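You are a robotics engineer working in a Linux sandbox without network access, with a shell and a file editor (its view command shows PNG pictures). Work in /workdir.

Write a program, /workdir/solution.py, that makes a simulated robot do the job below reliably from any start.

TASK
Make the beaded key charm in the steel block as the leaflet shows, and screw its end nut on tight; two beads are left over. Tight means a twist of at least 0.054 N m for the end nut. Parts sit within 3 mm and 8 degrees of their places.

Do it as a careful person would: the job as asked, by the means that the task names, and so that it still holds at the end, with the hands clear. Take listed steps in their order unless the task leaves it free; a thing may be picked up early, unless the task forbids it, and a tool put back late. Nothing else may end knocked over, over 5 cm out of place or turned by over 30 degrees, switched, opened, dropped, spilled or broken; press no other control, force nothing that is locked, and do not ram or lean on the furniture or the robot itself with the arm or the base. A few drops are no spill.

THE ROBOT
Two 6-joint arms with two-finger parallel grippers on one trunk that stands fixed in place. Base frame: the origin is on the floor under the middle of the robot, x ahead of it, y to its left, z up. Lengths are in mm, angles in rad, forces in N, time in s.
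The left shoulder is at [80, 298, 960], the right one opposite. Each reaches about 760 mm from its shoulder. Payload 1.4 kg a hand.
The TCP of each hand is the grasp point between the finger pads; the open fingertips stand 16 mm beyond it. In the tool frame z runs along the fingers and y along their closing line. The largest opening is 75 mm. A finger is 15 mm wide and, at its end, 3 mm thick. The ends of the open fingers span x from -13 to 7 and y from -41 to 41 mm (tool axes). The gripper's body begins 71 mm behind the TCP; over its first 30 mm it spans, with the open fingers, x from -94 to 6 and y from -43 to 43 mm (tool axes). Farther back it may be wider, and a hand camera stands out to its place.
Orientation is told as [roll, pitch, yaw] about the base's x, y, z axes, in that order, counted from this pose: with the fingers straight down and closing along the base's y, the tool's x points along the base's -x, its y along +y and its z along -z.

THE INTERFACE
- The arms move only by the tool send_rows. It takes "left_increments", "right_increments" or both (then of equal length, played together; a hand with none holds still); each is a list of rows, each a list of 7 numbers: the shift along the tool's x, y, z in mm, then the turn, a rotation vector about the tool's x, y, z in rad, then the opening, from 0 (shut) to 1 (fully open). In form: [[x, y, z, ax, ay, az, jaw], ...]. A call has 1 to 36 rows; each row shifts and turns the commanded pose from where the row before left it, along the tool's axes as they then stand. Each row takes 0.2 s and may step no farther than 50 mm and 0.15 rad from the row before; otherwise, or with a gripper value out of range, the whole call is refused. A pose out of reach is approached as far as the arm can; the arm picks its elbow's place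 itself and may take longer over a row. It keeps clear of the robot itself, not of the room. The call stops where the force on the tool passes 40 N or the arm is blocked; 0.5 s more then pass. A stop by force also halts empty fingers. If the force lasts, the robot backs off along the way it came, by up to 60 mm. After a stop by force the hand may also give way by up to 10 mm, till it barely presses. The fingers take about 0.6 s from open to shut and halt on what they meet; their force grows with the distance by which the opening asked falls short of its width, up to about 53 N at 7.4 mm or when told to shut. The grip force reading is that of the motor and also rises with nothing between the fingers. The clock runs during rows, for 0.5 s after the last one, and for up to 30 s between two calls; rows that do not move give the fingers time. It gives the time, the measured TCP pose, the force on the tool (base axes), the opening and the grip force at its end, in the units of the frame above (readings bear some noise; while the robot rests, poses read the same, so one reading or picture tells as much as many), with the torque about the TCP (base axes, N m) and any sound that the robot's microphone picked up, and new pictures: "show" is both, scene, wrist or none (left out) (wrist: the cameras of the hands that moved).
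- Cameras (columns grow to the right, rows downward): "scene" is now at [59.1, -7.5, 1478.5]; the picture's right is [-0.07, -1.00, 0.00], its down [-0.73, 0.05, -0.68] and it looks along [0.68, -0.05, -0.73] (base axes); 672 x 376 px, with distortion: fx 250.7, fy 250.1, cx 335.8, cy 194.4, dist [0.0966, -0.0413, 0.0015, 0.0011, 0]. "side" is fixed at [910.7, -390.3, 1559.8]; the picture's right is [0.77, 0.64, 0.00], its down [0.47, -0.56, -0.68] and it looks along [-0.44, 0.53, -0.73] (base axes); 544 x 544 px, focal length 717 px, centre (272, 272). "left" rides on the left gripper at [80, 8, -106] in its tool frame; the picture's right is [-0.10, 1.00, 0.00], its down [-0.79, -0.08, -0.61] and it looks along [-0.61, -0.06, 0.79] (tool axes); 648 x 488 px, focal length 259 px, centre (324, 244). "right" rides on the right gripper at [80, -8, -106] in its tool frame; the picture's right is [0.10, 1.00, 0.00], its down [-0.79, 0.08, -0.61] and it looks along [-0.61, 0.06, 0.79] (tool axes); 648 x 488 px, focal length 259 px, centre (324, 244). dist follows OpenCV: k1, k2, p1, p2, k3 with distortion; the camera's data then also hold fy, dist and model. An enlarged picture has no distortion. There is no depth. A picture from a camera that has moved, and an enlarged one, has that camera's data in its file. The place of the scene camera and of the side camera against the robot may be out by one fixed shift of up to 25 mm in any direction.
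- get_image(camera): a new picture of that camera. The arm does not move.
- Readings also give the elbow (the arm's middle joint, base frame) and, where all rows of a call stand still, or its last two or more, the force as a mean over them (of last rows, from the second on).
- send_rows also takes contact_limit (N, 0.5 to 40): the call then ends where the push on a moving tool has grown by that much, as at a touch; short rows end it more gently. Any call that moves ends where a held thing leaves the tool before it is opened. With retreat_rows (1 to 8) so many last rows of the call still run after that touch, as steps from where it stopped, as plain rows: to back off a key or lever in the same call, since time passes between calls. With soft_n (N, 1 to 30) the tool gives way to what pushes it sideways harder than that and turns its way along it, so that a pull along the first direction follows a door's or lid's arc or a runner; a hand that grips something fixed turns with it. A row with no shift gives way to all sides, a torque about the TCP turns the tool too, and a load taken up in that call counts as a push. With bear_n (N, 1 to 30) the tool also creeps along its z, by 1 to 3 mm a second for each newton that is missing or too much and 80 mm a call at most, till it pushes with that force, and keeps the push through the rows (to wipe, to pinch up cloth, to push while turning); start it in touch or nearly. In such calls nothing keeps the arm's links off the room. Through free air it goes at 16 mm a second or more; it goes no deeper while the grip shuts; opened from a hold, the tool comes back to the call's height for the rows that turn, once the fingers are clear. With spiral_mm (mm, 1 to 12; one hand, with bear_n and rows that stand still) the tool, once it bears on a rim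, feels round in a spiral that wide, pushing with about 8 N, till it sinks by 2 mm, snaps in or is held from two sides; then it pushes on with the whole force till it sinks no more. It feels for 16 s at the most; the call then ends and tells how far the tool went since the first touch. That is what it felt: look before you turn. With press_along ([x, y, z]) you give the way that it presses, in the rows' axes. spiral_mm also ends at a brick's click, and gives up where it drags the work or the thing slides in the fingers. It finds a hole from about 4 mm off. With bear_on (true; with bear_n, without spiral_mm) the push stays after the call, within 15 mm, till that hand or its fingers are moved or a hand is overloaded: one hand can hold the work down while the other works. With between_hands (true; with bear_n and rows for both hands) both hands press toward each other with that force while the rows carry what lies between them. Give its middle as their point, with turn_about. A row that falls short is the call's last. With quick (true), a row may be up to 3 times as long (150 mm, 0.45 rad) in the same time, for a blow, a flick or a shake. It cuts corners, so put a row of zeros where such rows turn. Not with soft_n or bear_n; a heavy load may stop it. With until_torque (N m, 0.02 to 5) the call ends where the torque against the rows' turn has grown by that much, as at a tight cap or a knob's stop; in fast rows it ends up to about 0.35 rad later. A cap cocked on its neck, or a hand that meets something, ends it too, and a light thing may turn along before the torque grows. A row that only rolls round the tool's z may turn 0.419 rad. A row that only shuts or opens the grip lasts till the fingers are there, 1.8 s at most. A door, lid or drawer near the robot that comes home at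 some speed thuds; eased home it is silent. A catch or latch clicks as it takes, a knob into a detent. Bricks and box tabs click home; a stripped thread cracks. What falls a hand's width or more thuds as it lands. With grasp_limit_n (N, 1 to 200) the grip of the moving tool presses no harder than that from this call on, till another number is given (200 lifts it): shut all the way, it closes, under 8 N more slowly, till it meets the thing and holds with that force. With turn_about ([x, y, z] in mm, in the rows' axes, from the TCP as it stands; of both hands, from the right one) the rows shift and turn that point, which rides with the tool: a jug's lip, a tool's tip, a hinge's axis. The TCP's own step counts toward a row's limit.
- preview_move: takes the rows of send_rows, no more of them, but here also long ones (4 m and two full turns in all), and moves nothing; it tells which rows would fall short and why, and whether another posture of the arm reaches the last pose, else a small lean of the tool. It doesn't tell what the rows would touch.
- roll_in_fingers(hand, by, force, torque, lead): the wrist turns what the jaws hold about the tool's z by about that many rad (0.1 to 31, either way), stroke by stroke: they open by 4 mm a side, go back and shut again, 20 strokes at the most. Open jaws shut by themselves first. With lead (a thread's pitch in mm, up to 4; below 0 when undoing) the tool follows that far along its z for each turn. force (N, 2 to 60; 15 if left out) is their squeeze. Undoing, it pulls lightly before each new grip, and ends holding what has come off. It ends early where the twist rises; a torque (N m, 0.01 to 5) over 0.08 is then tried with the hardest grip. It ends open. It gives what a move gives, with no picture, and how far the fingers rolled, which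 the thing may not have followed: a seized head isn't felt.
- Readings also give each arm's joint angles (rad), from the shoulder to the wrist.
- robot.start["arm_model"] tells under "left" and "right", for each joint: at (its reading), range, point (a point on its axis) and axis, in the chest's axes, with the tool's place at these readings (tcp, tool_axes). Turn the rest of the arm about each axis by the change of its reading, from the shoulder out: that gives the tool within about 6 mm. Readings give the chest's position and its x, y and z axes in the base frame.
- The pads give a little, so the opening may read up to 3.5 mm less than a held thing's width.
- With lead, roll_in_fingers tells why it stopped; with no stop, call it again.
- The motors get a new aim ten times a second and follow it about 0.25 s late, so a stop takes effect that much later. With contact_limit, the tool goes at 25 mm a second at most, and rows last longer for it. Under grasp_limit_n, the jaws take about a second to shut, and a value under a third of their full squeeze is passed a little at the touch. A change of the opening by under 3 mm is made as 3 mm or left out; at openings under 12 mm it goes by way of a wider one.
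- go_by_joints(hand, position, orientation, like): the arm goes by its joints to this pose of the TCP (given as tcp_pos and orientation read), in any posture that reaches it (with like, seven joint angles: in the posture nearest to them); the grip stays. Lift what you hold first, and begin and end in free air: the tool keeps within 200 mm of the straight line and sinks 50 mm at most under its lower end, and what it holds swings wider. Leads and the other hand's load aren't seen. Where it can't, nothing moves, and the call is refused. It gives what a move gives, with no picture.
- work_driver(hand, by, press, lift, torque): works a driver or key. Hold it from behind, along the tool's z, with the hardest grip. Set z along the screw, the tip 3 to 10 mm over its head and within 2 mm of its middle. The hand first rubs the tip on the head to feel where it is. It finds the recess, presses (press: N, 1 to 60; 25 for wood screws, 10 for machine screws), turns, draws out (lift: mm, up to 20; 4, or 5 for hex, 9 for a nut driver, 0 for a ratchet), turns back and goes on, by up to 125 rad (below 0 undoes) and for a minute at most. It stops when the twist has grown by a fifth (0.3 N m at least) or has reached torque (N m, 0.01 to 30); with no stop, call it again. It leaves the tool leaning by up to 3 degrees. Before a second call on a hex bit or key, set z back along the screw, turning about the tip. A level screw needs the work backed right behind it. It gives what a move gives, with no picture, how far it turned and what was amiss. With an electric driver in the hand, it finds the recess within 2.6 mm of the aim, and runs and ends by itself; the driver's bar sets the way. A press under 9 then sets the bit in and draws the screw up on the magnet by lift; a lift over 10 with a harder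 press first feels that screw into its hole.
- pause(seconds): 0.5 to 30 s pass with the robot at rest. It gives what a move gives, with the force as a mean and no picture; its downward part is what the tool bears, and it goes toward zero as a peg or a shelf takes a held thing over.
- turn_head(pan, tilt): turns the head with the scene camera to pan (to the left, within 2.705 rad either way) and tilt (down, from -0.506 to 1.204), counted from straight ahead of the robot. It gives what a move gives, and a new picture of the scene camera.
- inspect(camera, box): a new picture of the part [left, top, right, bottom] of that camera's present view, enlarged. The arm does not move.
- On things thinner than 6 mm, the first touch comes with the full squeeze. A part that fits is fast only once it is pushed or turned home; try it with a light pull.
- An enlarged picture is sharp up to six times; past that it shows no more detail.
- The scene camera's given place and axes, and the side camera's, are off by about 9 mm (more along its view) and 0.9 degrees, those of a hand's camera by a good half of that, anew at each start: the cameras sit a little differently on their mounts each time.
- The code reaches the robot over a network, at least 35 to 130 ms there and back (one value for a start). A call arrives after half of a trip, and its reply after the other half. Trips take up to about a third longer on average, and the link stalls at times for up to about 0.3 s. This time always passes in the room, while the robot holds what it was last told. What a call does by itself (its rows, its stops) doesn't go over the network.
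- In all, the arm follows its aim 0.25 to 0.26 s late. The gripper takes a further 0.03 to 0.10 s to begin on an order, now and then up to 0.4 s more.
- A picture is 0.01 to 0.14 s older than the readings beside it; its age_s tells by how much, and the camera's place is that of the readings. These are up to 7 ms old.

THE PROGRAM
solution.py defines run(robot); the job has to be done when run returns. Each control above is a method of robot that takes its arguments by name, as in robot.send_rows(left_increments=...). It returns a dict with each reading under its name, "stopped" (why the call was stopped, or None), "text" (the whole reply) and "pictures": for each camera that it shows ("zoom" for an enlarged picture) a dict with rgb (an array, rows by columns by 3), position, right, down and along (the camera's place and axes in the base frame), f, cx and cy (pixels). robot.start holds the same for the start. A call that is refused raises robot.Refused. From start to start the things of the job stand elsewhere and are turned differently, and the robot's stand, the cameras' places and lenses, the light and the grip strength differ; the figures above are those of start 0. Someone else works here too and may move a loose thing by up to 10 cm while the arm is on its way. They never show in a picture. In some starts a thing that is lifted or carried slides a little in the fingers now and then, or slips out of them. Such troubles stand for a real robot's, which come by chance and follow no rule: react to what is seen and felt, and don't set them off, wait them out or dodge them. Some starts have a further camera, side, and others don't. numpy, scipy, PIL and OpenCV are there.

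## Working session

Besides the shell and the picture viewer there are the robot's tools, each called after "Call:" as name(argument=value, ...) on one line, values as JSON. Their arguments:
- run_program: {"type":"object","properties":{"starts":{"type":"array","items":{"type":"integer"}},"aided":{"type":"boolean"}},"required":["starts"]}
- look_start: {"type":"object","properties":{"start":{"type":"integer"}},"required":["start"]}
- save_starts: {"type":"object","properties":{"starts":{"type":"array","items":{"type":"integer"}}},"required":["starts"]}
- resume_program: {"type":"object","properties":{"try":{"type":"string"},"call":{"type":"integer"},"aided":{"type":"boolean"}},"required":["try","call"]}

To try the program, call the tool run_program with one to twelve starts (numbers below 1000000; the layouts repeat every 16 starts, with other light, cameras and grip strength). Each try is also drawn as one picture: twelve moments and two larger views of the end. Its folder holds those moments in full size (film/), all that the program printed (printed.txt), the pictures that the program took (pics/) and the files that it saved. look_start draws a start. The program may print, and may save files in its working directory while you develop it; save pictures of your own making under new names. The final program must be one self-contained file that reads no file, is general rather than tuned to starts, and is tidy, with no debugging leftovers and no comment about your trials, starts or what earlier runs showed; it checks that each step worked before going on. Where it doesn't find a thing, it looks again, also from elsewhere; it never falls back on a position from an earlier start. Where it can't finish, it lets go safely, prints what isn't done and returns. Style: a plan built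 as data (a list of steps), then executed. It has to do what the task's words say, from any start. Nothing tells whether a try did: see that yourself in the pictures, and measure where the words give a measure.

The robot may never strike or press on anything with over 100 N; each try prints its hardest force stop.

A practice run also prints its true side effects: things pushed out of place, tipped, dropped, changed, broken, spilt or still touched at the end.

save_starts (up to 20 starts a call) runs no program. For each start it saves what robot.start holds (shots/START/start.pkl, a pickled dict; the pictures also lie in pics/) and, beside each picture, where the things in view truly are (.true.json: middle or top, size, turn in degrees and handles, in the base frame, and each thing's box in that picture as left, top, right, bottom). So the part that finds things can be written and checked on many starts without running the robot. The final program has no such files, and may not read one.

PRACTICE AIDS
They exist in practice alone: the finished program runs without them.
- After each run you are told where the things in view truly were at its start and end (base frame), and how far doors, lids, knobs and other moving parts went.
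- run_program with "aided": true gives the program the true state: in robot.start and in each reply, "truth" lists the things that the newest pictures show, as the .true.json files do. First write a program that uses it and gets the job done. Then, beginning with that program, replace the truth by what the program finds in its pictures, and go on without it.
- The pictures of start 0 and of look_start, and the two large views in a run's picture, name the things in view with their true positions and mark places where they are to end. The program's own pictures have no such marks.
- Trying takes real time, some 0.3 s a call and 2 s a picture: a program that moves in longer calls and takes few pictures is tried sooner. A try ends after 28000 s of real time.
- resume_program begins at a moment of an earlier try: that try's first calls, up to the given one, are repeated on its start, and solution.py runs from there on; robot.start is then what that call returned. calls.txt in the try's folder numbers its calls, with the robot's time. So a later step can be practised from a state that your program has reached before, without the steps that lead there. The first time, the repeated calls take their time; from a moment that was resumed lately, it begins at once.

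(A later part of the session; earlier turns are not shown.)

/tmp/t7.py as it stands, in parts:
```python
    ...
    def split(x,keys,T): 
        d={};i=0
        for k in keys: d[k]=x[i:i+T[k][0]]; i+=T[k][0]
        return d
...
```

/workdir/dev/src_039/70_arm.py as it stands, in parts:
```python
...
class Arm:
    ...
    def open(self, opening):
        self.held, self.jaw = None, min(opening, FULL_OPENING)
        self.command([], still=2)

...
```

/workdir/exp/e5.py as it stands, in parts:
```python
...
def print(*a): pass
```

```bash
cd /workdir && sed -n 271,530p src/90_job.py; cat src/95_run.py
```

```text
        slide = dot(load.p - seen.poses.p[0], load.z)
        arm.held.pose = arm.held.pose @ Pose(-slide * UP)
        return slide

    def find_held(self, arm, views, reach):
        """Corrects how the part lies in the fingers. Gives how both hands' views show it, and by how much elsewhere."""
        kind, load = arm.held.kind, arm.load.moved(-arm.held.middle[1] * arm.tool.R[:, 1])
        tilts = {BAR: np.arange(-20, 21, 5), NUT: np.arange(-30, 31, 10)}.get(kind, np.arange(-60, 61, 15))
        spins = np.arange(-84, 90, 7) if kind is BAR else np.arange(0, 60, 15) if kind.faceted else [0]
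        tilt, spin = grid(rad(tilts), rad(spins))
        tilted = load.turned(turn(tilt[:, None] * arm.tool.R[:, 1]), arm.tool.at(HOLD))
        guesses = tilted @ Pose(np.zeros(3), about(2, spin))
        reaches = [(reach, reach) if kind is BAR else (1.5, 7), (reach, reach)]
        seen = observe(views, BAR_FOOT if kind is BAR else kind.shape, guesses, reaches, 0.08, 3)
        if seen.quality.mean() < 0.25 or seen.quality.min() < 0.1:
            raise Trouble(f'the {kind.name} is not made out from both hands')
        centre, axes = fuse(seen.poses.p, seen.sights, [3, 6], [0.2, 2]), seen.poses.R[0]
        if kind.rounded:
            change = swing(load.z, axes[:, 2])
            axes = turn(turn_of(change) * np.clip(norm(turn_of(change)) / rad(24), 0, 1)) @ load.R
        arm.held.pose = arm.tool.inverse() @ Pose(centre, axes)
        return seen, seen.poses.p - centre

    def find_target(self, view, target, offset, reach, hidden):
        """Where a view that shows things shifted by offset has the slot or the rod's tip, which a part may hide."""
        room = self.room
        ribbed = room.stack and not hidden and ROD - room.filled > 25
        shape = room.rod_top() if room.stack else OPEN_SLOT
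        axes = swing(UP, unit(target - room.seat.p)) if hidden else room.seat.R
        for tip in find_thread(view, target + offset, reach) if ribbed else [target + offset]:
            seen = observe([view], shape, Pose(tip[None], axes), 1 if ribbed else reach, 0.025, 1)
            right = unit(np.cross(seen.sights[0], UP))
            if seen.quality[0] > 0.2:
                return tip + right * dot(seen.poses.p[0] - tip, right) if ribbed else seen.poses.p[0]
        raise Trouble(f'the {"rod" if room.stack else "slot"} is not made out from both hands')

    def compare(self, arm, target, reach, hidden=False):
        """Measures the held part against the slot or the rod's tip, from both hands; gives where that target is."""
        points = np.concatenate([around(arm.load.p, 14 + reach), around(target, 10 + reach),
                                 around(target - 30 * UP, 14)])
        views = [arm.photo(points), arm.other.photo(points)]
        seen, offsets = self.find_held(arm, views, max(reach, 6))
        views = [view.without([pose.place(arm.held.kind.points)], 0.5) for view, pose in zip(views, seen.poses)]
        found = np.array([self.find_target(view, target, offset, reach, hidden)
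                          for view, offset in zip(views, offsets)])
        place, heights = triangulate(found - offsets, unit(found - [view.pose.p for view in views]))
        if np.ptp(heights) > reach / 2 and not hidden:
            raise Trouble(f'the hands do not agree on the place for the {arm.held.kind.name}')
        return np.r_[place, heights.mean()]

    def bring(self, arm):
        """Takes the held part to over its place, and the other hand to where its camera sees both. Gives that place."""
        kind, observer = arm.held.kind, arm.other
        tools, costs = deliveries(arm, kind, arm.held.pose[None])
        over = tools[0, costs[0].argmin()]
        if (over @ arm.held.pose).z[2] < 0:
            arm.held.pose = arm.held.pose @ FLIP
        self.offered = True
        arm.travel(over)
        if kind.slack:
            arm.shift((self.find_slide(arm) - kind.slack) * UP)
        target = self.room.seat.p + ROD * UP * (kind is not BAR)
        angle, slope = (80, 33) if kind is BAR else (138, 14)
        observer.travel(viewpoint(observer, target, unit(target - arm.camera.p), angle, slope, observer.q))
        return target

    def line_up(self, arm, target, reach):
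        """Holds the part just over its place. Gives that place, the tool's pose as the part enters, and the way in."""
        kind, seat = arm.held.kind, self.room.seat
        for _ in range(8):
            try:
                target, reach = self.compare(arm, target, reach), NEAR
            except Trouble:
                if reach == FAR:
                    raise
                arm.shift(8 * UP)
                reach = FAR
                continue
            way = -UP if kind is BAR else unit(seat.p - target)
            axes = swing(arm.load.z, -way) @ arm.load.R
            if kind is BAR:
                axes = seat.R @ about(2, np.pi * (dot(axes[:, 0], seat.R[:, 0]) < 0))
            entry = Pose(target - low_end(kind) * way, axes) @ arm.held.pose.inverse()
            off, askew = entry.p - arm.tool.p, norm(turn_of(entry.R @ arm.tool.R.T))
            if askew > rad(40):
                raise Trouble(f'the {kind.name} lies wrongly in the fingers')
            if norm(np.cross(off, way)) < 3 and dot(off, way) < 14 and askew < rad(4):
                return target, entry, way
            arm.settle(entry.moved(-9 * way), 1.8)
        raise Trouble(f'the {kind.name} cannot be lined up')

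    def insert(self, kind, push):
        """Takes a part and lines it up until push, which tells whether it has gone in, succeeds. Gives the arm."""
        arm = self.take(kind)
        target = self.bring(arm)
        for reach in (FAR, NEAR, NEAR):
            target, entry, way = self.line_up(arm, target, reach)
            if push(arm, entry, way):
                return arm
            arm.move(entry.moved(-9 * way), pace=0.4)
        raise Trouble(f'the {kind.name} does not go in its place')

    def on_rod(self, arm, entry, way):
        """Looks whether the rod runs into the held part, which has gone from its entry along the way."""
        tip = (entry @ arm.held.pose).p + low_end(arm.held.kind) * way
        tip = tip + np.cross(way, np.cross(arm.load.p - tip, way))
        try:
            return norm(np.cross(self.compare(arm, tip, 3, hidden=True) - arm.load.p, way)) < 2.2
        except Trouble:
            return False

    def push_bar(self, arm, entry, way):
        home = entry.moved((TAB + 1) * way)
        left = arm.creep(home, way, 3.5, guided=TAB)
        for radius, twist in ((1.5, 2), (2.5, 4), (3, 7)):
            if left > 3.5:
                arm.circle(radius, twist)
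                left = arm.creep(home, way, 3.5, guided=2 * TAB)
        return left <= 3.5

    def push_bead(self, arm, entry, way):
        """Slides a bead over the rod's tip and on, as far down as the fingers can follow."""
        room = self.room
        free = ROD - room.filled
        depths = np.arange(6, max(min(free - 4, 25), free - 25) + 0.1, 1)
        q = arm.calibration.joints(entry.moved(depths[:, None] * way))
        usable = joint_room(q) > 0.03
        usable[usable] = arm.clearance(q[usable], room.ground() + room.obstacles(), arm.opening + 16) > 1.5
        depth = depths[max(np.cumprod(usable).sum() - 1, 0)]
        first = min(depth, 11)
        if arm.creep(entry.moved(first * way), way, 3.5, guided=first) > 2.5 or not self.on_rod(arm, entry, way):
            return False
        arm.creep(entry.moved(depth * way), way, 15, guided=depth)
        return True

    def push_nut(self, arm, entry, way):
        """Presses the nut on the rod's tip, where its thread takes. In doubt, a light pull shows whether it has."""
        home, arm.held.caught = entry.moved(5 * way), True
        if arm.creep(home, way, 2.5, guided=5, press=4) <= 3.5 and self.on_rod(arm, entry, way):
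            return True
        before = self.find_beads(arm.other)[1]
        held_back = arm.creep(arm.tool.moved(-6.5 * way), -way, 3, guided=7, press=14) > 3
        arm.held.caught = held_back or (self.find_beads(arm.other)[1].poses.p - before.poses.p)[0, 2] > 2.5
        if arm.held.caught:
            arm.creep(home, way, 2.5, guided=12, press=4)
        return arm.held.caught

    def seat_bar(self):
        self.insert(BAR, self.push_bar).release()

    def thread(self, kind):
        self.insert(kind, self.push_bead).release()

    def start_nut(self):
        arm = self.insert(NUT, self.push_nut)
        arm.other.park()
        self.turn_nut(arm, arm.load.p, FIRST_TURN)
        arm.release()

    def turn_nut(self, arm, nut, angle, **options):
        start = arm.target
        angles = np.linspace(0, -angle, int(abs(angle) / 0.12) + 2)[1:]
        return arm.move(*[start.turned(about(2, a), nut) for a in angles], still=0, **options)

    def in_place(self, kind):
        """Looks whether a part has got to its place, and if so takes note of that."""
        if not self.offered or self.holder:
            return False
        pose = self.room.place_of(kind)
        guesses = pose @ Pose(np.zeros(3), about(2, rad(np.arange(0, 60, 15) if kind.faceted else [0])))
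        for arm in sorted(self.arms, key=lambda arm: norm(arm.tool.p - pose.p)):
            if not arm.faces(pose.p):
                arm.travel(viewpoint(arm, pose.p, unit(pose.p - arm_base(arm.side)), 30, 25, arm.q))
            view = arm.photo(around(pose.p, 28))
            seen = observe([view], SEATED_BAR if kind is BAR else kind.shape, guesses, 7, 0.03, 1)
            if seen.quality[0] > 0.25 and abs(seen.poses.p[0, 2] - pose.p[2]) < 4 and arm.sees_colour(kind, seen):
                self.room.stack.append(kind)
                self.offered = False
                for each in self.arms:
                    each.failures.clear()
                return True
        return False

    def find_beads(self, arm):
        """A hand's view of the upper end of the rod, and how it shows the beads there."""
        tip = self.room.seat.moved(ROD * UP)
        view = arm.photo(around(tip.p - 3 * UP, 36))
        return view, observe([view], self.room.rod_top(), tip[None], 9, 0.02, 1)

    def find_nut(self, arm):
        """Where a hand's camera shows the nut, and how far the nut still has to sink."""
        room, pose = self.room, self.room.place_of(NUT)
        view, beads = self.find_beads(arm)
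        nut = observe([view], NUT.shape, beads.poses.moved(NUT_ENDS * UP + THREAD_TURNS * PITCH / 2 * UP), 4, 0.03, 1)
        if min(*beads.quality, *nut.quality) < 0.2:
            room.stack.remove(NUT)
            self.offered = True
            raise Setback('the nut is not seen on the rod')
        rise = np.diff([sight[2] / norm(sight[:2]) for sight in (*beads.sights, *nut.sights)])[0]
        return nut.poses.p[0], rise * norm((pose.p - view.pose.p)[:2]) - NUT_ENDS

    def tighten(self):
        """Turns the nut stroke by stroke until its twist stops two strokes in a row, and sees that it is down."""
        place = self.room.place_of(NUT).p
        arm, start, angle = max(((arm, *stroke(arm, place)) for arm in self.arms), key=lambda option: option[2])
        if angle < rad(30):
            raise Trouble('no hand can turn the nut')
        arm.other.park()
        arm.travel(start.moved(-40 * start.z), 32)
        nut, to_sink = self.find_nut(arm)
        start = start.moved(nut - place)
        turned, stops = 0.0, 0
        while stops < 2:
            if turned > 2 * np.pi * (THREAD_TURNS + 2):
                raise Trouble('the nut does not get tight')
            arm.settle(start.moved(-min(turned / (2 * np.pi) * PITCH, max(to_sink, 0)) * UP), 1.6)
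            arm.close(NUT_GRIP)
            if abs(arm.opening - NUT.width) > 3.5:
                raise Trouble('the fingers missed the nut')
            before = arm.tool
            reply = self.turn_nut(arm, nut, angle, until_torque=TIGHT)
            done = -turn_of(arm.tool.R @ before.R.T)[2]
            turned += done
            stops = stops + 1 if reply['stopped'] else 0
            arm.open(32)
            self.turn_nut(arm, nut, -done)
        arm.move(start.moved(-40 * start.z))
        if self.find_nut(arm)[1] > 1.5:
            raise Trouble('the nut is not yet down')

    # ------------------------------------------------------------------ after trouble

    def clear_out(self):
        """Takes the hands away from where they are, an empty one first; one that is hemmed in waits for the other."""
        for arm in sorted(self.arms, key=lambda arm: bool(arm.held)) * 2:
            if not arm.parked:
                with suppress(Trouble):
                    arm.back_off()
                    arm.park()

    def regroup(self):
        """Makes the next attempt begin with a new survey, and go about it from other poses."""
        for arm in self.arms:
            if arm.held:
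                arm.held.mishaps += 1
            if not arm.parked:
                arm.failures.append(arm.tool)
        self.clear_out()
        if self.room.parts or self.room.stack:
            self.survey()

    def let_go(self):
        """Puts what is held back where it was taken, and takes the hands away."""
        self.clear_out()
        if self.holder:
            self.put_down(self.holder, self.holder.held.taken_at)
        self.park()


# ---------------------------------------------------------------------------------- the plan

@dataclass
class Step:
    """Something to do, and the part that has to be seen in its place afterwards, if any."""
    name: str
    action: object
    arguments: tuple = ()
    places: Kind = None


PLAN = [
    Step('measure the robot against the block and the boards', Job.calibrate),
    Step('find the parts', Job.survey),
    Step('stand the bar in the block', Job.seat_bar, places=BAR),
    *[Step(f'thread the {bead.name}', Job.thread, (bead,), bead) for bead in BEADS],
    Step('start the end nut', Job.start_nut, places=NUT),
    Step('screw the end nut tight', Job.tighten),
    Step('take the hands away', Job.park),
]
GIVE_UP = [Step('let go', Job.let_go)]
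ATTEMPTS = 12


def carry_out(job, step):
    """Does a step, unless an earlier attempt is seen to have worked after all, and checks it."""
    if not (step.places and job.in_place(step.places)):
        step.action(job, *step.arguments)
        if step.places and not job.in_place(step.places):
            raise Trouble(f'the {step.places.name} is not seen in its place')


def execute(job, plan):
    """Goes through a plan, trying each step afresh after trouble. Gives the steps that are not done."""
    done, troubled, failed = 0, False, [0] * len(plan)
    while done < len(plan) and failed[done] < ATTEMPTS:
        try:
            if troubled:
                job.regroup()
            carry_out(job, plan[done])
            done, troubled = done + 1, False
        except (Trouble, job.robot.Refused) as trouble:
            print(f'{plan[done].name}: {trouble}')
            failed[done] += 1
            done, troubled = done - isinstance(trouble, Setback), True
    return plan[done:]


def run(robot):
    job = Job(robot)
    left = execute(job, PLAN)
    if left:
        execute(job, GIVE_UP)
        print('Not done:', '; '.join(step.name for step in left))
    else:
        print('The charm is made and its nut is tight.')
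```

```bash
cd /workdir && cat tools/mk.sh; cat tools/bench.sh; cat dev/find_src.py; cat dev/wrap.py; ls dev tools; cat src/*.py > /tmp/all.py; python -c "
import ast,sys,re
s=open('/tmp/all.py').read()
t=ast.parse(s)
print('long', [i+1 for i,l in enumerate(s.split('\n')) if len(l)>120])
names=set()
for n in ast.walk(t):
    if isinstance(n,(ast.FunctionDef,ast.ClassDef)): names.add(n.name)
    if isinstance(n,ast.Name) and isinstance(n.ctx,ast.Store): names.add(n.id)
for n in sorted(names):
    if len(re.findall(r'\b'+n+r'\b',s))<2: print('unused',n)
exec(s,{'__name__':'builtins'})
"; python -m pyflakes /tmp/all.py 2>&1 | head
```

```text
#!/bin/bash
# [DROPS="dict(cha=2,end=1)"] mk.sh [stop step index|None] [checkpoint path] [script file defining script(job)]
cd /workdir; { cat src/*.py dev/wrap.py; echo "_STOP=${1:-None}"; echo "_DROPS=${DROPS:-dict()}"; if [ -n "$2" ]; then echo "_RESUME='/workdir/$2'"; else echo "_RESUME=None"; fi; if [ -n "$3" ]; then cat $3; echo "_SCRIPT='script'"; else echo "_SCRIPT=None"; fi; } > solution.py; python -c "exec(open('/workdir/solution.py').read())"
#!/bin/bash
cd /workdir; export OMP_NUM_THREADS=1 OPENBLAS_NUM_THREADS=1
python dev/bench.py $1 "${2:-*}" 0 2 > /tmp/b0.txt 2>&1 & python dev/bench.py $1 "${2:-*}" 1 2 > /tmp/b1.txt 2>&1; wait; cat /tmp/b0.txt /tmp/b1.txt
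MERITS=[]
def find(room,looks,kinds):
    room.doubts=[]
    spots=[spot for view, g in looks for spot in find_spots(view.without(room.backdrop(), 2), g, room, kinds)]
    found,strays=identify(spots,kinds,room,0.3 if len(looks)>7 else 0.42)
    print('#',*['%s %.2f'%(s.kind.name.replace('round ','')[:3],s.merit) for s in found if s.merit<.62])
    return [Part(s.kind,s.pose) for s in found],strays


# ================================================================ development wrapper (never part of the final file)
import pickle as _pk, time as _tm, sys as _sys, traceback as _tb, os as _os, builtins as _bi
from PIL import Image as _Im
np.set_printoptions(precision=1, suppress=True, linewidth=200)
_S = dict(calls=0, t=0.0, n=0, truth={}, job=None, cpu=_tm.process_time())
_KINDS = {k.name: k for k in CHARM + LEFT_OVER}
_SHAPES = {n: v for n, v in list(globals().items()) if isinstance(v, Shape)}
def _log(*a):
    _bi.print('%4d %5.0f' % (_S['calls'], _S['t']), *a, file=open('log.txt', 'a'))
def print(*a):
    _log('PRINT', *a); _bi.print('[%d]' % _S['calls'], *a)
class _Robot:
    def __init__(s, r): s.r, s.start, s.Refused = r, r.start, r.Refused
    def __getattr__(s, name):
        def call(**kw):
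            out = getattr(s.r, name)(**kw); _S['calls'] += 1; _S['t'] = out.get('time_s', _S['t'])
            if out.get('truth'): _S['truth'] = out['truth']
            for line in out.get('text', '').split('\n'):
                if 'sound' in line.lower() or 'heard' in line.lower(): _log('SOUND', line[:200])
            if out.get('stopped'): _log('STOPPED', out['stopped'])
            if 'out of reach' in out.get('text', ''): _log('SHORT', [l for l in out['text'].split('\n') if 'out of reach' in l])
            return out
        return call
class _P(_pk.Pickler):
    def persistent_id(s, o):
        if isinstance(o, _Robot): return ('robot', 0)
        if isinstance(o, Kind): return ('kind', o.name)
        if isinstance(o, Shape):
            for n, v in _SHAPES.items():
                if v is o: return ('shape', n)
        if isinstance(o, type) and o.__name__ in globals() and globals()[o.__name__] is o: return ('class', o.__name__)
class _U(_pk.Unpickler):
    def persistent_load(s, i):
        return _S['robot'] if i[0] == 'robot' else _KINDS[i[1]] if i[0] == 'kind' else globals()[i[1]]
def _checkpoint(job, what):
    k = next((i for i, st in enumerate(PLAN) if st is _S['step']), -1)
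    _P(open('cp_%d.pkl' % _S['calls'], 'wb')).dump((k, _S['calls'], job)); _log('CHECKPOINT', what)
def _draw(view, shape, pose, size, label):
    z = size / max(view.free.shape)
    im = cv2.resize(np.clip(view.rgb * (0.6 + 0.4 * view.free[..., None]), 0, 255).astype(np.uint8), None, fx=z, fy=z, interpolation=cv2.INTER_AREA)
    e, uv, n = shape.edges(view, pose)
    for p, s in zip((uv + .5) * z - .5, e.sided): cv2.circle(im, tuple(np.round(p * 16).astype(int).tolist()), 6, (255, 0, 255) if s else (0, 255, 0), -1, cv2.LINE_AA, 4)
    cv2.putText(im, label, (2, 11), 0, .4, (255, 255, 0), 1, cv2.LINE_AA); return im
_observe = observe
def observe(views, shape, guesses, reach, *a, **k):
    seen = _observe(views, shape, guesses, reach, *a, **k); who = _sys._getframe(1).f_code.co_name
    if who not in ('identify', '<listcomp>', 'find_standing_bar'):
        _S['n'] += 1; _os.makedirs('obs', exist_ok=True); name = 'obs/%03d_%d_%s' % (_S['calls'], _S['n'], who)
        for i, v in enumerate(seen.views):
            _Im.fromarray(_draw(v, shape, seen.poses[i], 260, '%d %s q%.2f' % (_S['calls'], who, seen.quality[i]))).save(name + '_%d.jpg' % i, quality=90)
        _P(open(name + '.pkl', 'wb')).dump(([(cv2.imencode('.png', v.rgb.astype(np.uint8))[1], v.pose, v.f, v.centre, np.packbits(v.free > .5)) for v in views], shape if any(shape is v for v in _SHAPES.values()) else next((k for k in _KINDS.values() if k.shape is shape), shape), guesses, reach, a, k))
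        _log('  obs', who, 'q', np.round(seen.quality * 100), 'shift', *(seen.poses.p - guesses.p[len(guesses) // 2]), 'z', seen.poses.z[0] * 100)
    return seen
_colour = Arm.sees_colour
def _sees(arm, kind, seen):
    c = colour_at(seen.views[-1], seen.poses.p[-1], arm.grey); _log('  colour', kind.name, c * 100, 'misfit %.1f' % colour_misfit(kind, c)); return _colour(arm, kind, seen)
Arm.sees_colour = _sees
_command = Arm.command
_RNG = np.random.default_rng(int(_os.getcwd().split('start')[-1]) if 'start' in _os.getcwd() else 0); _DROPS = {}
_hphoto = Head.photo
def _hp(head, point, width):
    v = _hphoto(head, point, width); _os.makedirs('head', exist_ok=True)
    _P(open('head/%03d.pkl' % _S['calls'], 'wb')).dump((cv2.imencode('.png', v.rgb.astype(np.uint8))[1], v.pose, v.f, v.centre, width, _S['truth'])); return v
Head.photo = _hp
def _cmd(arm, path, *a, **k):
    f = _sys._getframe(1); names = []
    while f and len(names) < 3: names.append(f.f_code.co_name); f = f.f_back
    r = None; q0 = arm.q
    if arm.held and 'travel' in names and len(path) > 3 and _DROPS.get(arm.held.kind.name.replace('round ', '')[:3], 0) > 0:
        _DROPS[arm.held.kind.name.replace('round ', '')[:3]] -= 1; n = max(1, int(len(path) * min(_RNG.uniform(0, 1.3), 1)))
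        _command(arm, path[:n], still=0); _log('INJECTED DROP at', arm.load.p, n, len(path))
        arm.robot.send_rows(**{arm.side + '_increments': [[0] * 6 + [(arm.opening + 14) / 75]] * 4}); path = path[n - 1:]
    try:
        r = _command(arm, path, *a, **k); return r
    finally:
        _pk.dump((arm.side, names, q0, np.array(path), joints_for(arm.side, arm.sent), arm.q, bool(r and not r['stopped']), bool(arm.held), r and r[arm.side + '_joint angles']), open('moves.pkl', 'ab'))
        _log('   ', arm.side[0], '<'.join(n for n in names if n != 'move'), len(path), 'at', arm.tool.p, 'yl %.0f %.0f' % (np.degrees(heading(arm.tool.z - arm.tool.R[:, 0])), lean_of(arm.tool)), 'lag', arm.target.p - arm.tool.p, np.degrees(turn_of(arm.target.R @ arm.tool.R.T)),
             'o %.1f %.0f' % (arm.opening, arm.squeeze), *(['F', np.array(r[arm.side + '_force']), 'Mz %.2f' % r[arm.side + '_moment'][2]] if r else []))
Arm.command = _cmd
def _truth(name, near):
    T = [t for t in _S['truth'] if t['name'] == name]
    if T:
        t = min(T, key=lambda t: norm(np.array(t['centre']) - near)); return 'TRUE %s tilt %s yaw %s' % (np.array(t['centre']) - near, t['tilt'], t['yaw'])
    return ''
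def _after(cls, name, fn):
    old = getattr(cls, name)
    def new(*a, **k):
        out = old(*a, **k); fn(out, *a, **k); return out
    setattr(cls, name, new)
_after(Job, 'examine', lambda out, job, arm, part, views: _log('  part', part.kind.name, part.pose.p, 'tilt %.0f' % degrees_between(part.pose.z, UP), _truth(part.kind.name, part.pose.at(48.5 * UP * (part.kind is BAR)))))
_after(Job, 'compare', lambda out, job, arm, target, reach, hidden=False: _log('  hold', arm.held.pose.p, arm.held.pose.z * 100, 'target', out - job.room.seat.p, 'load', arm.load.p - out, 'yaw %.1f' % np.degrees(heading(job.room.seat.R.T @ arm.load.R[:, 0])), 'apart %.0f' % degrees_between(out - arm.camera.p, out - arm.other.camera.p)))
_after(Job, 'survey', lambda out, job, thorough=False: _log('  survey', [(p.kind.name.replace('round ', '')[:5], *np.round(p.pose.p).astype(int).tolist(), int(degrees_between(p.pose.z, UP))) for p in job.room.parts], 'strays', np.array(job.room.strays)))
_after(Job, 'calibrate', lambda out, job: _log('  block', job.room.block.p, 'leaflet', job.room.leaflet and job.room.leaflet.p, *[np.degrees(a.calibration.offsets) for a in job.arms]))
_after(Job, 'find_nut', lambda out, job, arm: _log('  nut', out[0] - job.room.place_of(NUT).p, 'to sink %.1f' % out[1]))
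_after(Job, 'on_rod', lambda out, job, *a: _log('  on_rod', out))
_tri = triangulate
def triangulate(*a):
    out = _tri(*a); _log('  heights', out[1]); return out
_thread = find_thread
def find_thread(view, tip, reach):
    out = _thread(view, tip, reach)
    if len(out) != 1: _log('  threads', len(out))
    if not out:
        _log('  NO THREAD'); _os.makedirs('obs', exist_ok=True); _S['n'] += 1
        _Im.fromarray(_draw(view.patch(tip, 50, 6), Shape([rod(-20, 0)]), Pose(tip), 260, '%d nothread' % _S['calls'])).save('obs/%03d_%d_nothread_0.jpg' % (_S['calls'], _S['n']))
    return out
_after(Job, 'take', lambda out, job, kind: _checkpoint(job, 'holding'))
_best = best_grip
def best_grip(*a):
    t = _tm.process_time(); g = _best(*a)
    if g is None: return _log('  NO GRIP')
    h = g.tool.inverse() @ g.part.pose
    _log('  grip', g.arm.side, g.part.kind.name, 'cost %.1f' % g.cost, 'yl %.0f %.0f' % (np.degrees(heading(g.tool.z - g.tool.R[:, 0])), lean_of(g.tool)), 'hold', h.p, h.z * 100, 'open %.0f' % g.opening, 'cpu %.1f' % (_tm.process_time() - t)); return g
for _st in PLAN: _st.action = getattr(Job, _st.action.__name__)
_carry, _run = carry_out, run
def carry_out(job, step):
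    _S['step'] = step; _log('STEP', step.name, 'cpu %.0f' % (_tm.process_time() - _S['cpu'])); _checkpoint(job, step.name)
    if _STOP is not None and step is PLAN[_STOP]: raise SystemExit
    return _carry(job, step)
def run(robot):
    _S['robot'] = robot = _Robot(robot)
    try:
        if _RESUME is None: return _run(robot)
        k, _S['calls'], job = _U(open(_RESUME, 'rb')).load()
        if _SCRIPT: return globals()[_SCRIPT](job)
        job.robot = robot; print('left', [s.name for s in execute(job, PLAN[k:])])
    except SystemExit: pass
    except Exception:
        _log(_tb.format_exc()); _bi.print('CRASH', _tb.format_exc()[-600:])
    finally: _log('END cpu %.0f' % (_tm.process_time() - _S['cpu']))
_after(Job, 'find_slide', lambda out, job, arm: _log('  slide', out, _truth(BAR.name, arm.load.at(48.5 * UP))))
dev:
bar3.py
bar4.py
bar5.py
bench
bench.py
blocked.py
close005.pkl
collect1.py
cover.py
e1.py
e2.py
e3.py
e4.py
find_new.py
find_old.py
find_src.py
fing.py
fing2.py
held2.py
lab.py
mkbench.py
mv.py
nut_spot.py
nuthole.py
nuthole2.py
nutlook.py
plan_test.py
play.py
play2.py
play3.py
s_nut.py
s_unscrew.py
slide.py
src_026
src_027
src_031
src_032
src_038
src_039
stat1.py
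stat2.py
stat3.py
survey_test.py
t52.py
t82.py
t_close.py
tip2.py
tips.py
truth.pkl
wall.py
wrap.py

tools:
an1.py
an2.py
an3.py
an4.py
bench.sh
campose.py
grip_view.py
jl.py
last.sh
lg.sh
mk.sh
mktruth.py
mont.py
ob.py
pic.py
pick.py
sub.py
long []
unused __len__
unused __matmul__
unused __post_init__
python3.13: No module named pyflakes
```

```bash
cd /workdir && cp -r src dev/src_040 && time tools/bench.sh dev/find_src.py "first*" | grep -v '^#\s*$' | tail -50
```

```text
# end 0.55
first_22 ['off end n 5'] 
cases 32 cpu each 5.7
# end 0.61
# bra 0.61
# end 0.58
# end 0.54
cases 32 cpu each 5.8
real	3m7.789s
user	5m59.443s
sys	0m9.860s
```

```bash
cd /workdir && cat dev/bench.py; time tools/bench.sh dev/find_src.py "mid*" | grep -v '^#\s*$' | tail -50
```

```text
# python dev/bench.py <module with find(room,looks,kinds)> <glob> [k n]
exec(open('dev/lab.py').read())
def load_case(f):
    room,V,kinds,truth=_U(open(f,'rb')).load()
    V=[View(cv2.imdecode(p,1).astype(np.float32),pose,ff,c) for p,pose,ff,c in V]
    if isinstance(room.stand,np.ndarray): room.stand=Pose(np.r_[room.stand[:2],762],min((p for _,p in room.landmarks[1:]),key=lambda p:norm(p.p-room.stand)).R)
    grey=room.grey(V[:1]); return room,[(v,grey) for v in V[1:]],kinds,truth
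def align(parts,truth):
    A,B=[],[]
    for p in parts:
        c=[t for n,t in truth if n==p.kind.name]
        if c:
            t=min(c,key=lambda t:norm(t-p.pose.p))
            if norm((t-p.pose.p)[:2])<16: A.append(t[:2]);B.append(p.pose.p[:2])
    if len(A)<5: return truth
    A,B=np.array(A),np.array(B); w=np.ones(len(A)); m=A.mean(0)
    def M(P): d=P-m; o=np.ones(len(P)); z=0*o; return np.stack([np.c_[o,z,-d[:,1],d[:,0]],np.c_[z,o,d[:,0],d[:,1]]],1)
    for _ in range(8):
        x=np.linalg.lstsq((M(A)*w[:,None,None]).reshape(-1,4),((B-A)*w[:,None]).ravel(),rcond=None)[0]; w=1/np.sqrt(1+norm(M(A)@x-(B-A))**2)
    return [(n,t+np.r_[(M(t[None,:2])@x)[0],0]) for n,t in truth]
def judge(parts,kinds,truth):
    truth=align(parts,truth); notes=[]
    for kind in dict.fromkeys(kinds):
        T=[t for n,t in truth if n==kind.name]; P=[p for p in parts if p.kind is kind]; short=kind.name.replace('round ','')[:5]
        if len(P)<min(len(T),kinds.count(kind)): notes.append('MISSING '+short)
        for p in P:
            d=min([norm((t-p.pose.p)[:2]) for t in T],default=-1)
            if d>10: notes.append('WRONG %s %s'%(short,p.pose.p.round()))
            elif d>3.5: notes.append('off %s %.0f'%(short,d))
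            elif d<0 and kind not in LEFT_OVER: notes.append('extra %s %s'%(short,p.pose.p.round()))
    return notes
if __name__=='__main__' and sys.argv[0].endswith('bench.py'):
    exec(open(sys.argv[1]).read()); fs=sorted(glob.glob('dev/bench/%s.pkl'%sys.argv[2])); k,n=map(int,sys.argv[3:5]) if len(sys.argv)>3 else (0,1); t0=time.process_time()
    for f in fs[k::n]:
        room,looks,kinds,truth=load_case(f); parts,strays=find(room,looks,kinds); notes=judge(parts,kinds,truth)
        if notes or len(strays): print(f[10:-4],notes,'strays %d'%len(strays)*bool(len(strays)),flush=True)
    print('cases',len(fs[k::n]),'cpu each %.1f'%((time.process_time()-t0)/len(fs[k::n])))
# end 0.60
# end 0.57
# end 0.57
# end 0.59
mid_029_62_586 ['off yello 5'] 
# end 0.57
mid_029_62_615 ['off yello 5'] 
# end 0.55
mid_033_49_530 ['MISSING end n'] 
# end 0.32
mid_033_49_587 ['WRONG end n [802. 388. 749.]'] 
# end 0.33
mid_033_75_552 ['WRONG end n [798. -34. 748.]'] 
mid_033_75_623 ['MISSING end n'] 
# whi 0.60
cases 63 cpu each 4.3
mid_029_56_382 ['off end n 5'] 
# end 0.57
# end 0.57
mid_029_62_480 ['off brass 4', 'off yello 4'] 
# end 0.55
mid_033_75_493 ['MISSING end n'] 
# end 0.34
mid_033_75_712 ['WRONG end n [808. 536. 748.]'] 
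# wal 0.62
cases 62 cpu each 4.3
real	4m32.603s
user	8m40.321s
sys	0m16.935s
```

```bash
cd /workdir && tools/mk.sh None
```

```text
(no output)
```

Call:
run_program(starts=[317,320,313,318], aided=true)

```text
start 317: the program ran to its end; ended at 743 s after 497 calls; force stops 0; side effects: none; picture: runs/041_start317/film.png
truly, at the start (base frame, mm): charm bar middle [477.0, -22.0, 810.0], turned -90.0 degrees; brass spacer bead middle [520.0, 330.0, 751.0], turned -72.0 degrees; round birch bead middle [459.0, 312.0, 755.0], turned -112.0 degrees; teal faceted bead middle [387.0, 9.0, 754.0], turned -91.0 degrees; white disc bead middle [440.0, 221.0, 750.0], turned -152.0 degrees; round red bead middle [534.0, 416.0, 748.0], turned 45.0 degrees; walnut barrel bead middle [405.0, 396.0, 748.0], turned 174.0 degrees; brass spacer bead middle [396.0, -151.0, 745.0], turned 172.0 degrees; end nut middle [514.0, -142.0, 747.0], turned 154.0 degrees; bead board middle [457.0, 301.0, 743.0], turned -92.0 degrees; round blue bead middle [492.0, 248.0, 754.0], turned -92.0 degrees; slotted steel block middle [462.0, 118.0, 754.0], turned -90.0 degrees; yellow faceted bead middle [412.0, -64.0, 753.0], turned -90.0 degrees; leaflet middle [686.0, 97.0, 873.0], turned -79.0 degrees; bar board middle [442.0, -62.0, 748.0], turned -90.0 degrees
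truly, at the end (base frame, mm): charm bar middle [462.0, 118.0, 817.0], turned -92.0 degrees; brass spacer bead middle [462.0, 119.0, 867.0], turned -69.0 degrees; round birch bead middle [462.0, 118.0, 790.0], turned -85.0 degrees; teal faceted bead middle [462.0, 118.0, 807.0], turned -58.0 degrees; white disc bead middle [462.0, 119.0, 821.0], turned -123.0 degrees; round red bead middle [462.0, 119.0, 835.0], turned -33.0 degrees; walnut barrel bead middle [462.0, 119.0, 852.0], turned -19.0 degrees; brass spacer bead middle [462.0, 119.0, 776.0], turned 133.0 degrees; end nut middle [462.0, 118.0, 881.0], turned -88.0 degrees; bead board middle [457.0, 301.0, 743.0], turned -92.0 degrees; round blue bead middle [492.0, 248.0, 754.0], turned -92.0 degrees; yellow faceted bead middle [410.0, -66.0, 753.0], turned -90.0 degrees; bar board middle [440.0, -64.0, 748.0], turned -90.0 degrees
[105] thread the round birch bead: the round birch bead is not where it was seen
[497] The charm is made and its nut is tight.

start 320: the program ran to its end; ended at 928 s after 645 calls; force stops 0; side effects: none; picture: runs/041_start320/film.png
truly, at the start (base frame, mm): charm bar middle [527.0, -72.0, 810.0], turned -90.0 degrees; brass spacer bead middle [572.0, 245.0, 745.0], turned -70.0 degrees; round birch bead middle [424.0, 258.0, 755.0], turned -161.0 degrees; teal faceted bead middle [459.0, -79.0, 754.0], turned 12.0 degrees; white disc bead middle [484.0, 171.0, 751.0], turned 65.0 degrees; round red bead middle [590.0, 339.0, 748.0], turned 45.0 degrees; walnut barrel bead middle [449.0, 294.0, 756.0], turned -85.0 degrees; brass spacer bead middle [504.0, -184.0, 751.0], turned -23.0 degrees; end nut middle [527.0, -29.0, 747.0], turned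 108.0 degrees; yellow faceted bead middle [462.0, -114.0, 753.0], turned -90.0 degrees; bar board middle [492.0, -112.0, 748.0], turned -90.0 degrees; bead board middle [484.0, 245.0, 743.0], turned -85.0 degrees
truly, at the end (base frame, mm): charm bar middle [512.0, 68.0, 817.0], turned -92.0 degrees; brass spacer bead middle [513.0, 68.0, 868.0], turned 93.0 degrees; round birch bead middle [512.0, 68.0, 790.0], turned -165.0 degrees; teal faceted bead middle [513.0, 68.0, 807.0], turned -16.0 degrees; white disc bead middle [513.0, 68.0, 821.0], turned 85.0 degrees; round red bead middle [513.0, 68.0, 835.0], turned -23.0 degrees; walnut barrel bead middle [513.0, 68.0, 853.0], turned -131.0 degrees; brass spacer bead middle [511.0, 68.0, 776.0], turned -47.0 degrees; end nut middle [512.0, 68.0, 881.0], turned 91.0 degrees; bead board middle [485.0, 244.0, 743.0], turned -85.0 degrees; round blue bead middle [525.0, 196.0, 754.0], turned -85.0 degrees; yellow faceted bead middle [462.0, -114.0, 753.0], turned -90.0 degrees
[114] thread the round birch bead: the fingers missed the round birch bead
[324] thread the round red bead: the round red bead does not go in its place
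[385] thread the walnut barrel bead: the hands do not agree on the place for the walnut barrel bead
[436] thread the brass spacer bead: the hands do not agree on the place for the brass spacer bead
[645] The charm is made and its nut is tight.

start 313: the program ran to its end; ended at 799 s after 505 calls; force stops 0; side effects: none; picture: runs/041_start313/film.png
truly, at the start (base frame, mm): charm bar middle [527.0, -122.0, 810.0], turned -90.0 degrees; brass spacer bead middle [528.0, 198.0, 751.0], turned -90.0 degrees; round birch bead middle [386.0, 240.0, 749.0], turned -91.0 degrees; teal faceted bead middle [460.0, -118.0, 754.0], turned 86.0 degrees; white disc bead middle [429.0, 156.0, 751.0], turned 85.0 degrees; round red bead middle [569.0, 287.0, 748.0], turned 103.0 degrees; walnut barrel bead middle [475.0, 272.0, 756.0], turned 73.0 degrees; brass spacer bead middle [423.0, -247.0, 745.0], turned 90.0 degrees; end nut middle [571.0, -86.0, 747.0], turned 98.0 degrees; bead board middle [492.0, 198.0, 743.0], turned -90.0 degrees; round blue bead middle [528.0, 146.0, 754.0], turned -90.0 degrees; slotted steel block middle [512.0, 18.0, 754.0], turned -90.0 degrees; yellow faceted bead middle [462.0, -164.0, 753.0], turned -90.0 degrees; bar board middle [492.0, -162.0, 748.0], turned -90.0 degrees
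truly, at the end (base frame, mm): charm bar middle [512.0, 18.0, 817.0], turned -92.0 degrees; brass spacer bead middle [512.0, 18.0, 867.0], turned 133.0 degrees; round birch bead middle [512.0, 18.0, 790.0], turned 159.0 degrees; teal faceted bead middle [513.0, 18.0, 807.0], turned 57.0 degrees; white disc bead middle [512.0, 18.0, 821.0], turned 108.0 degrees; round red bead middle [512.0, 18.0, 835.0], turned -31.0 degrees; walnut barrel bead middle [512.0, 18.0, 852.0], turned -3.0 degrees; brass spacer bead middle [512.0, 18.0, 776.0], turned 80.0 degrees; end nut middle [512.0, 18.0, 881.0], turned 134.0 degrees; yellow faceted bead middle [462.0, -165.0, 753.0], turned -90.0 degrees; bead board middle [492.0, 198.0, 743.0], turned -90.0 degrees
[505] The charm is made and its nut is tight.

start 318: the program ran to its end; ended at 927 s after 581 calls; force stops 0; side effects: none; picture: runs/041_start318/film.png
truly, at the start (base frame, mm): charm bar middle [593.0, -121.0, 810.0], turned -95.0 degrees; brass spacer bead middle [559.0, 206.0, 751.0], turned -89.0 degrees; round birch bead middle [469.0, 183.0, 755.0], turned 18.0 degrees; teal faceted bead middle [505.0, -60.0, 750.0], turned 162.0 degrees; white disc bead middle [515.0, 155.0, 751.0], turned 68.0 degrees; round red bead middle [569.0, 313.0, 748.0], turned -110.0 degrees; walnut barrel bead middle [492.0, 257.0, 756.0], turned -89.0 degrees; brass spacer bead middle [521.0, -207.0, 751.0], turned -95.0 degrees; end nut middle [559.0, -233.0, 753.0], turned 160.0 degrees; bead board middle [523.0, 205.0, 743.0], turned -89.0 degrees; round blue bead middle [560.0, 154.0, 754.0], turned -89.0 degrees; slotted steel block middle [562.0, 18.0, 754.0], turned -90.0 degrees
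truly, at the end (base frame, mm): charm bar middle [562.0, 18.0, 817.0], turned -92.0 degrees; brass spacer bead middle [562.0, 18.0, 776.0], turned -67.0 degrees; round birch bead middle [562.0, 18.0, 790.0], turned -54.0 degrees; teal faceted bead middle [562.0, 18.0, 807.0], turned -98.0 degrees; white disc bead middle [562.0, 18.0, 821.0], turned 101.0 degrees; round red bead middle [562.0, 18.0, 835.0], turned -171.0 degrees; walnut barrel bead middle [562.0, 17.0, 852.0], turned -63.0 degrees; brass spacer bead middle [562.0, 17.0, 867.0], turned -135.0 degrees; end nut middle [562.0, 18.0, 881.0], turned 148.0 degrees; bead board middle [523.0, 205.0, 743.0], turned -89.0 degrees
[352] start the end nut: the right arm cannot reach there
[581] The charm is made and its nut is tight.
```

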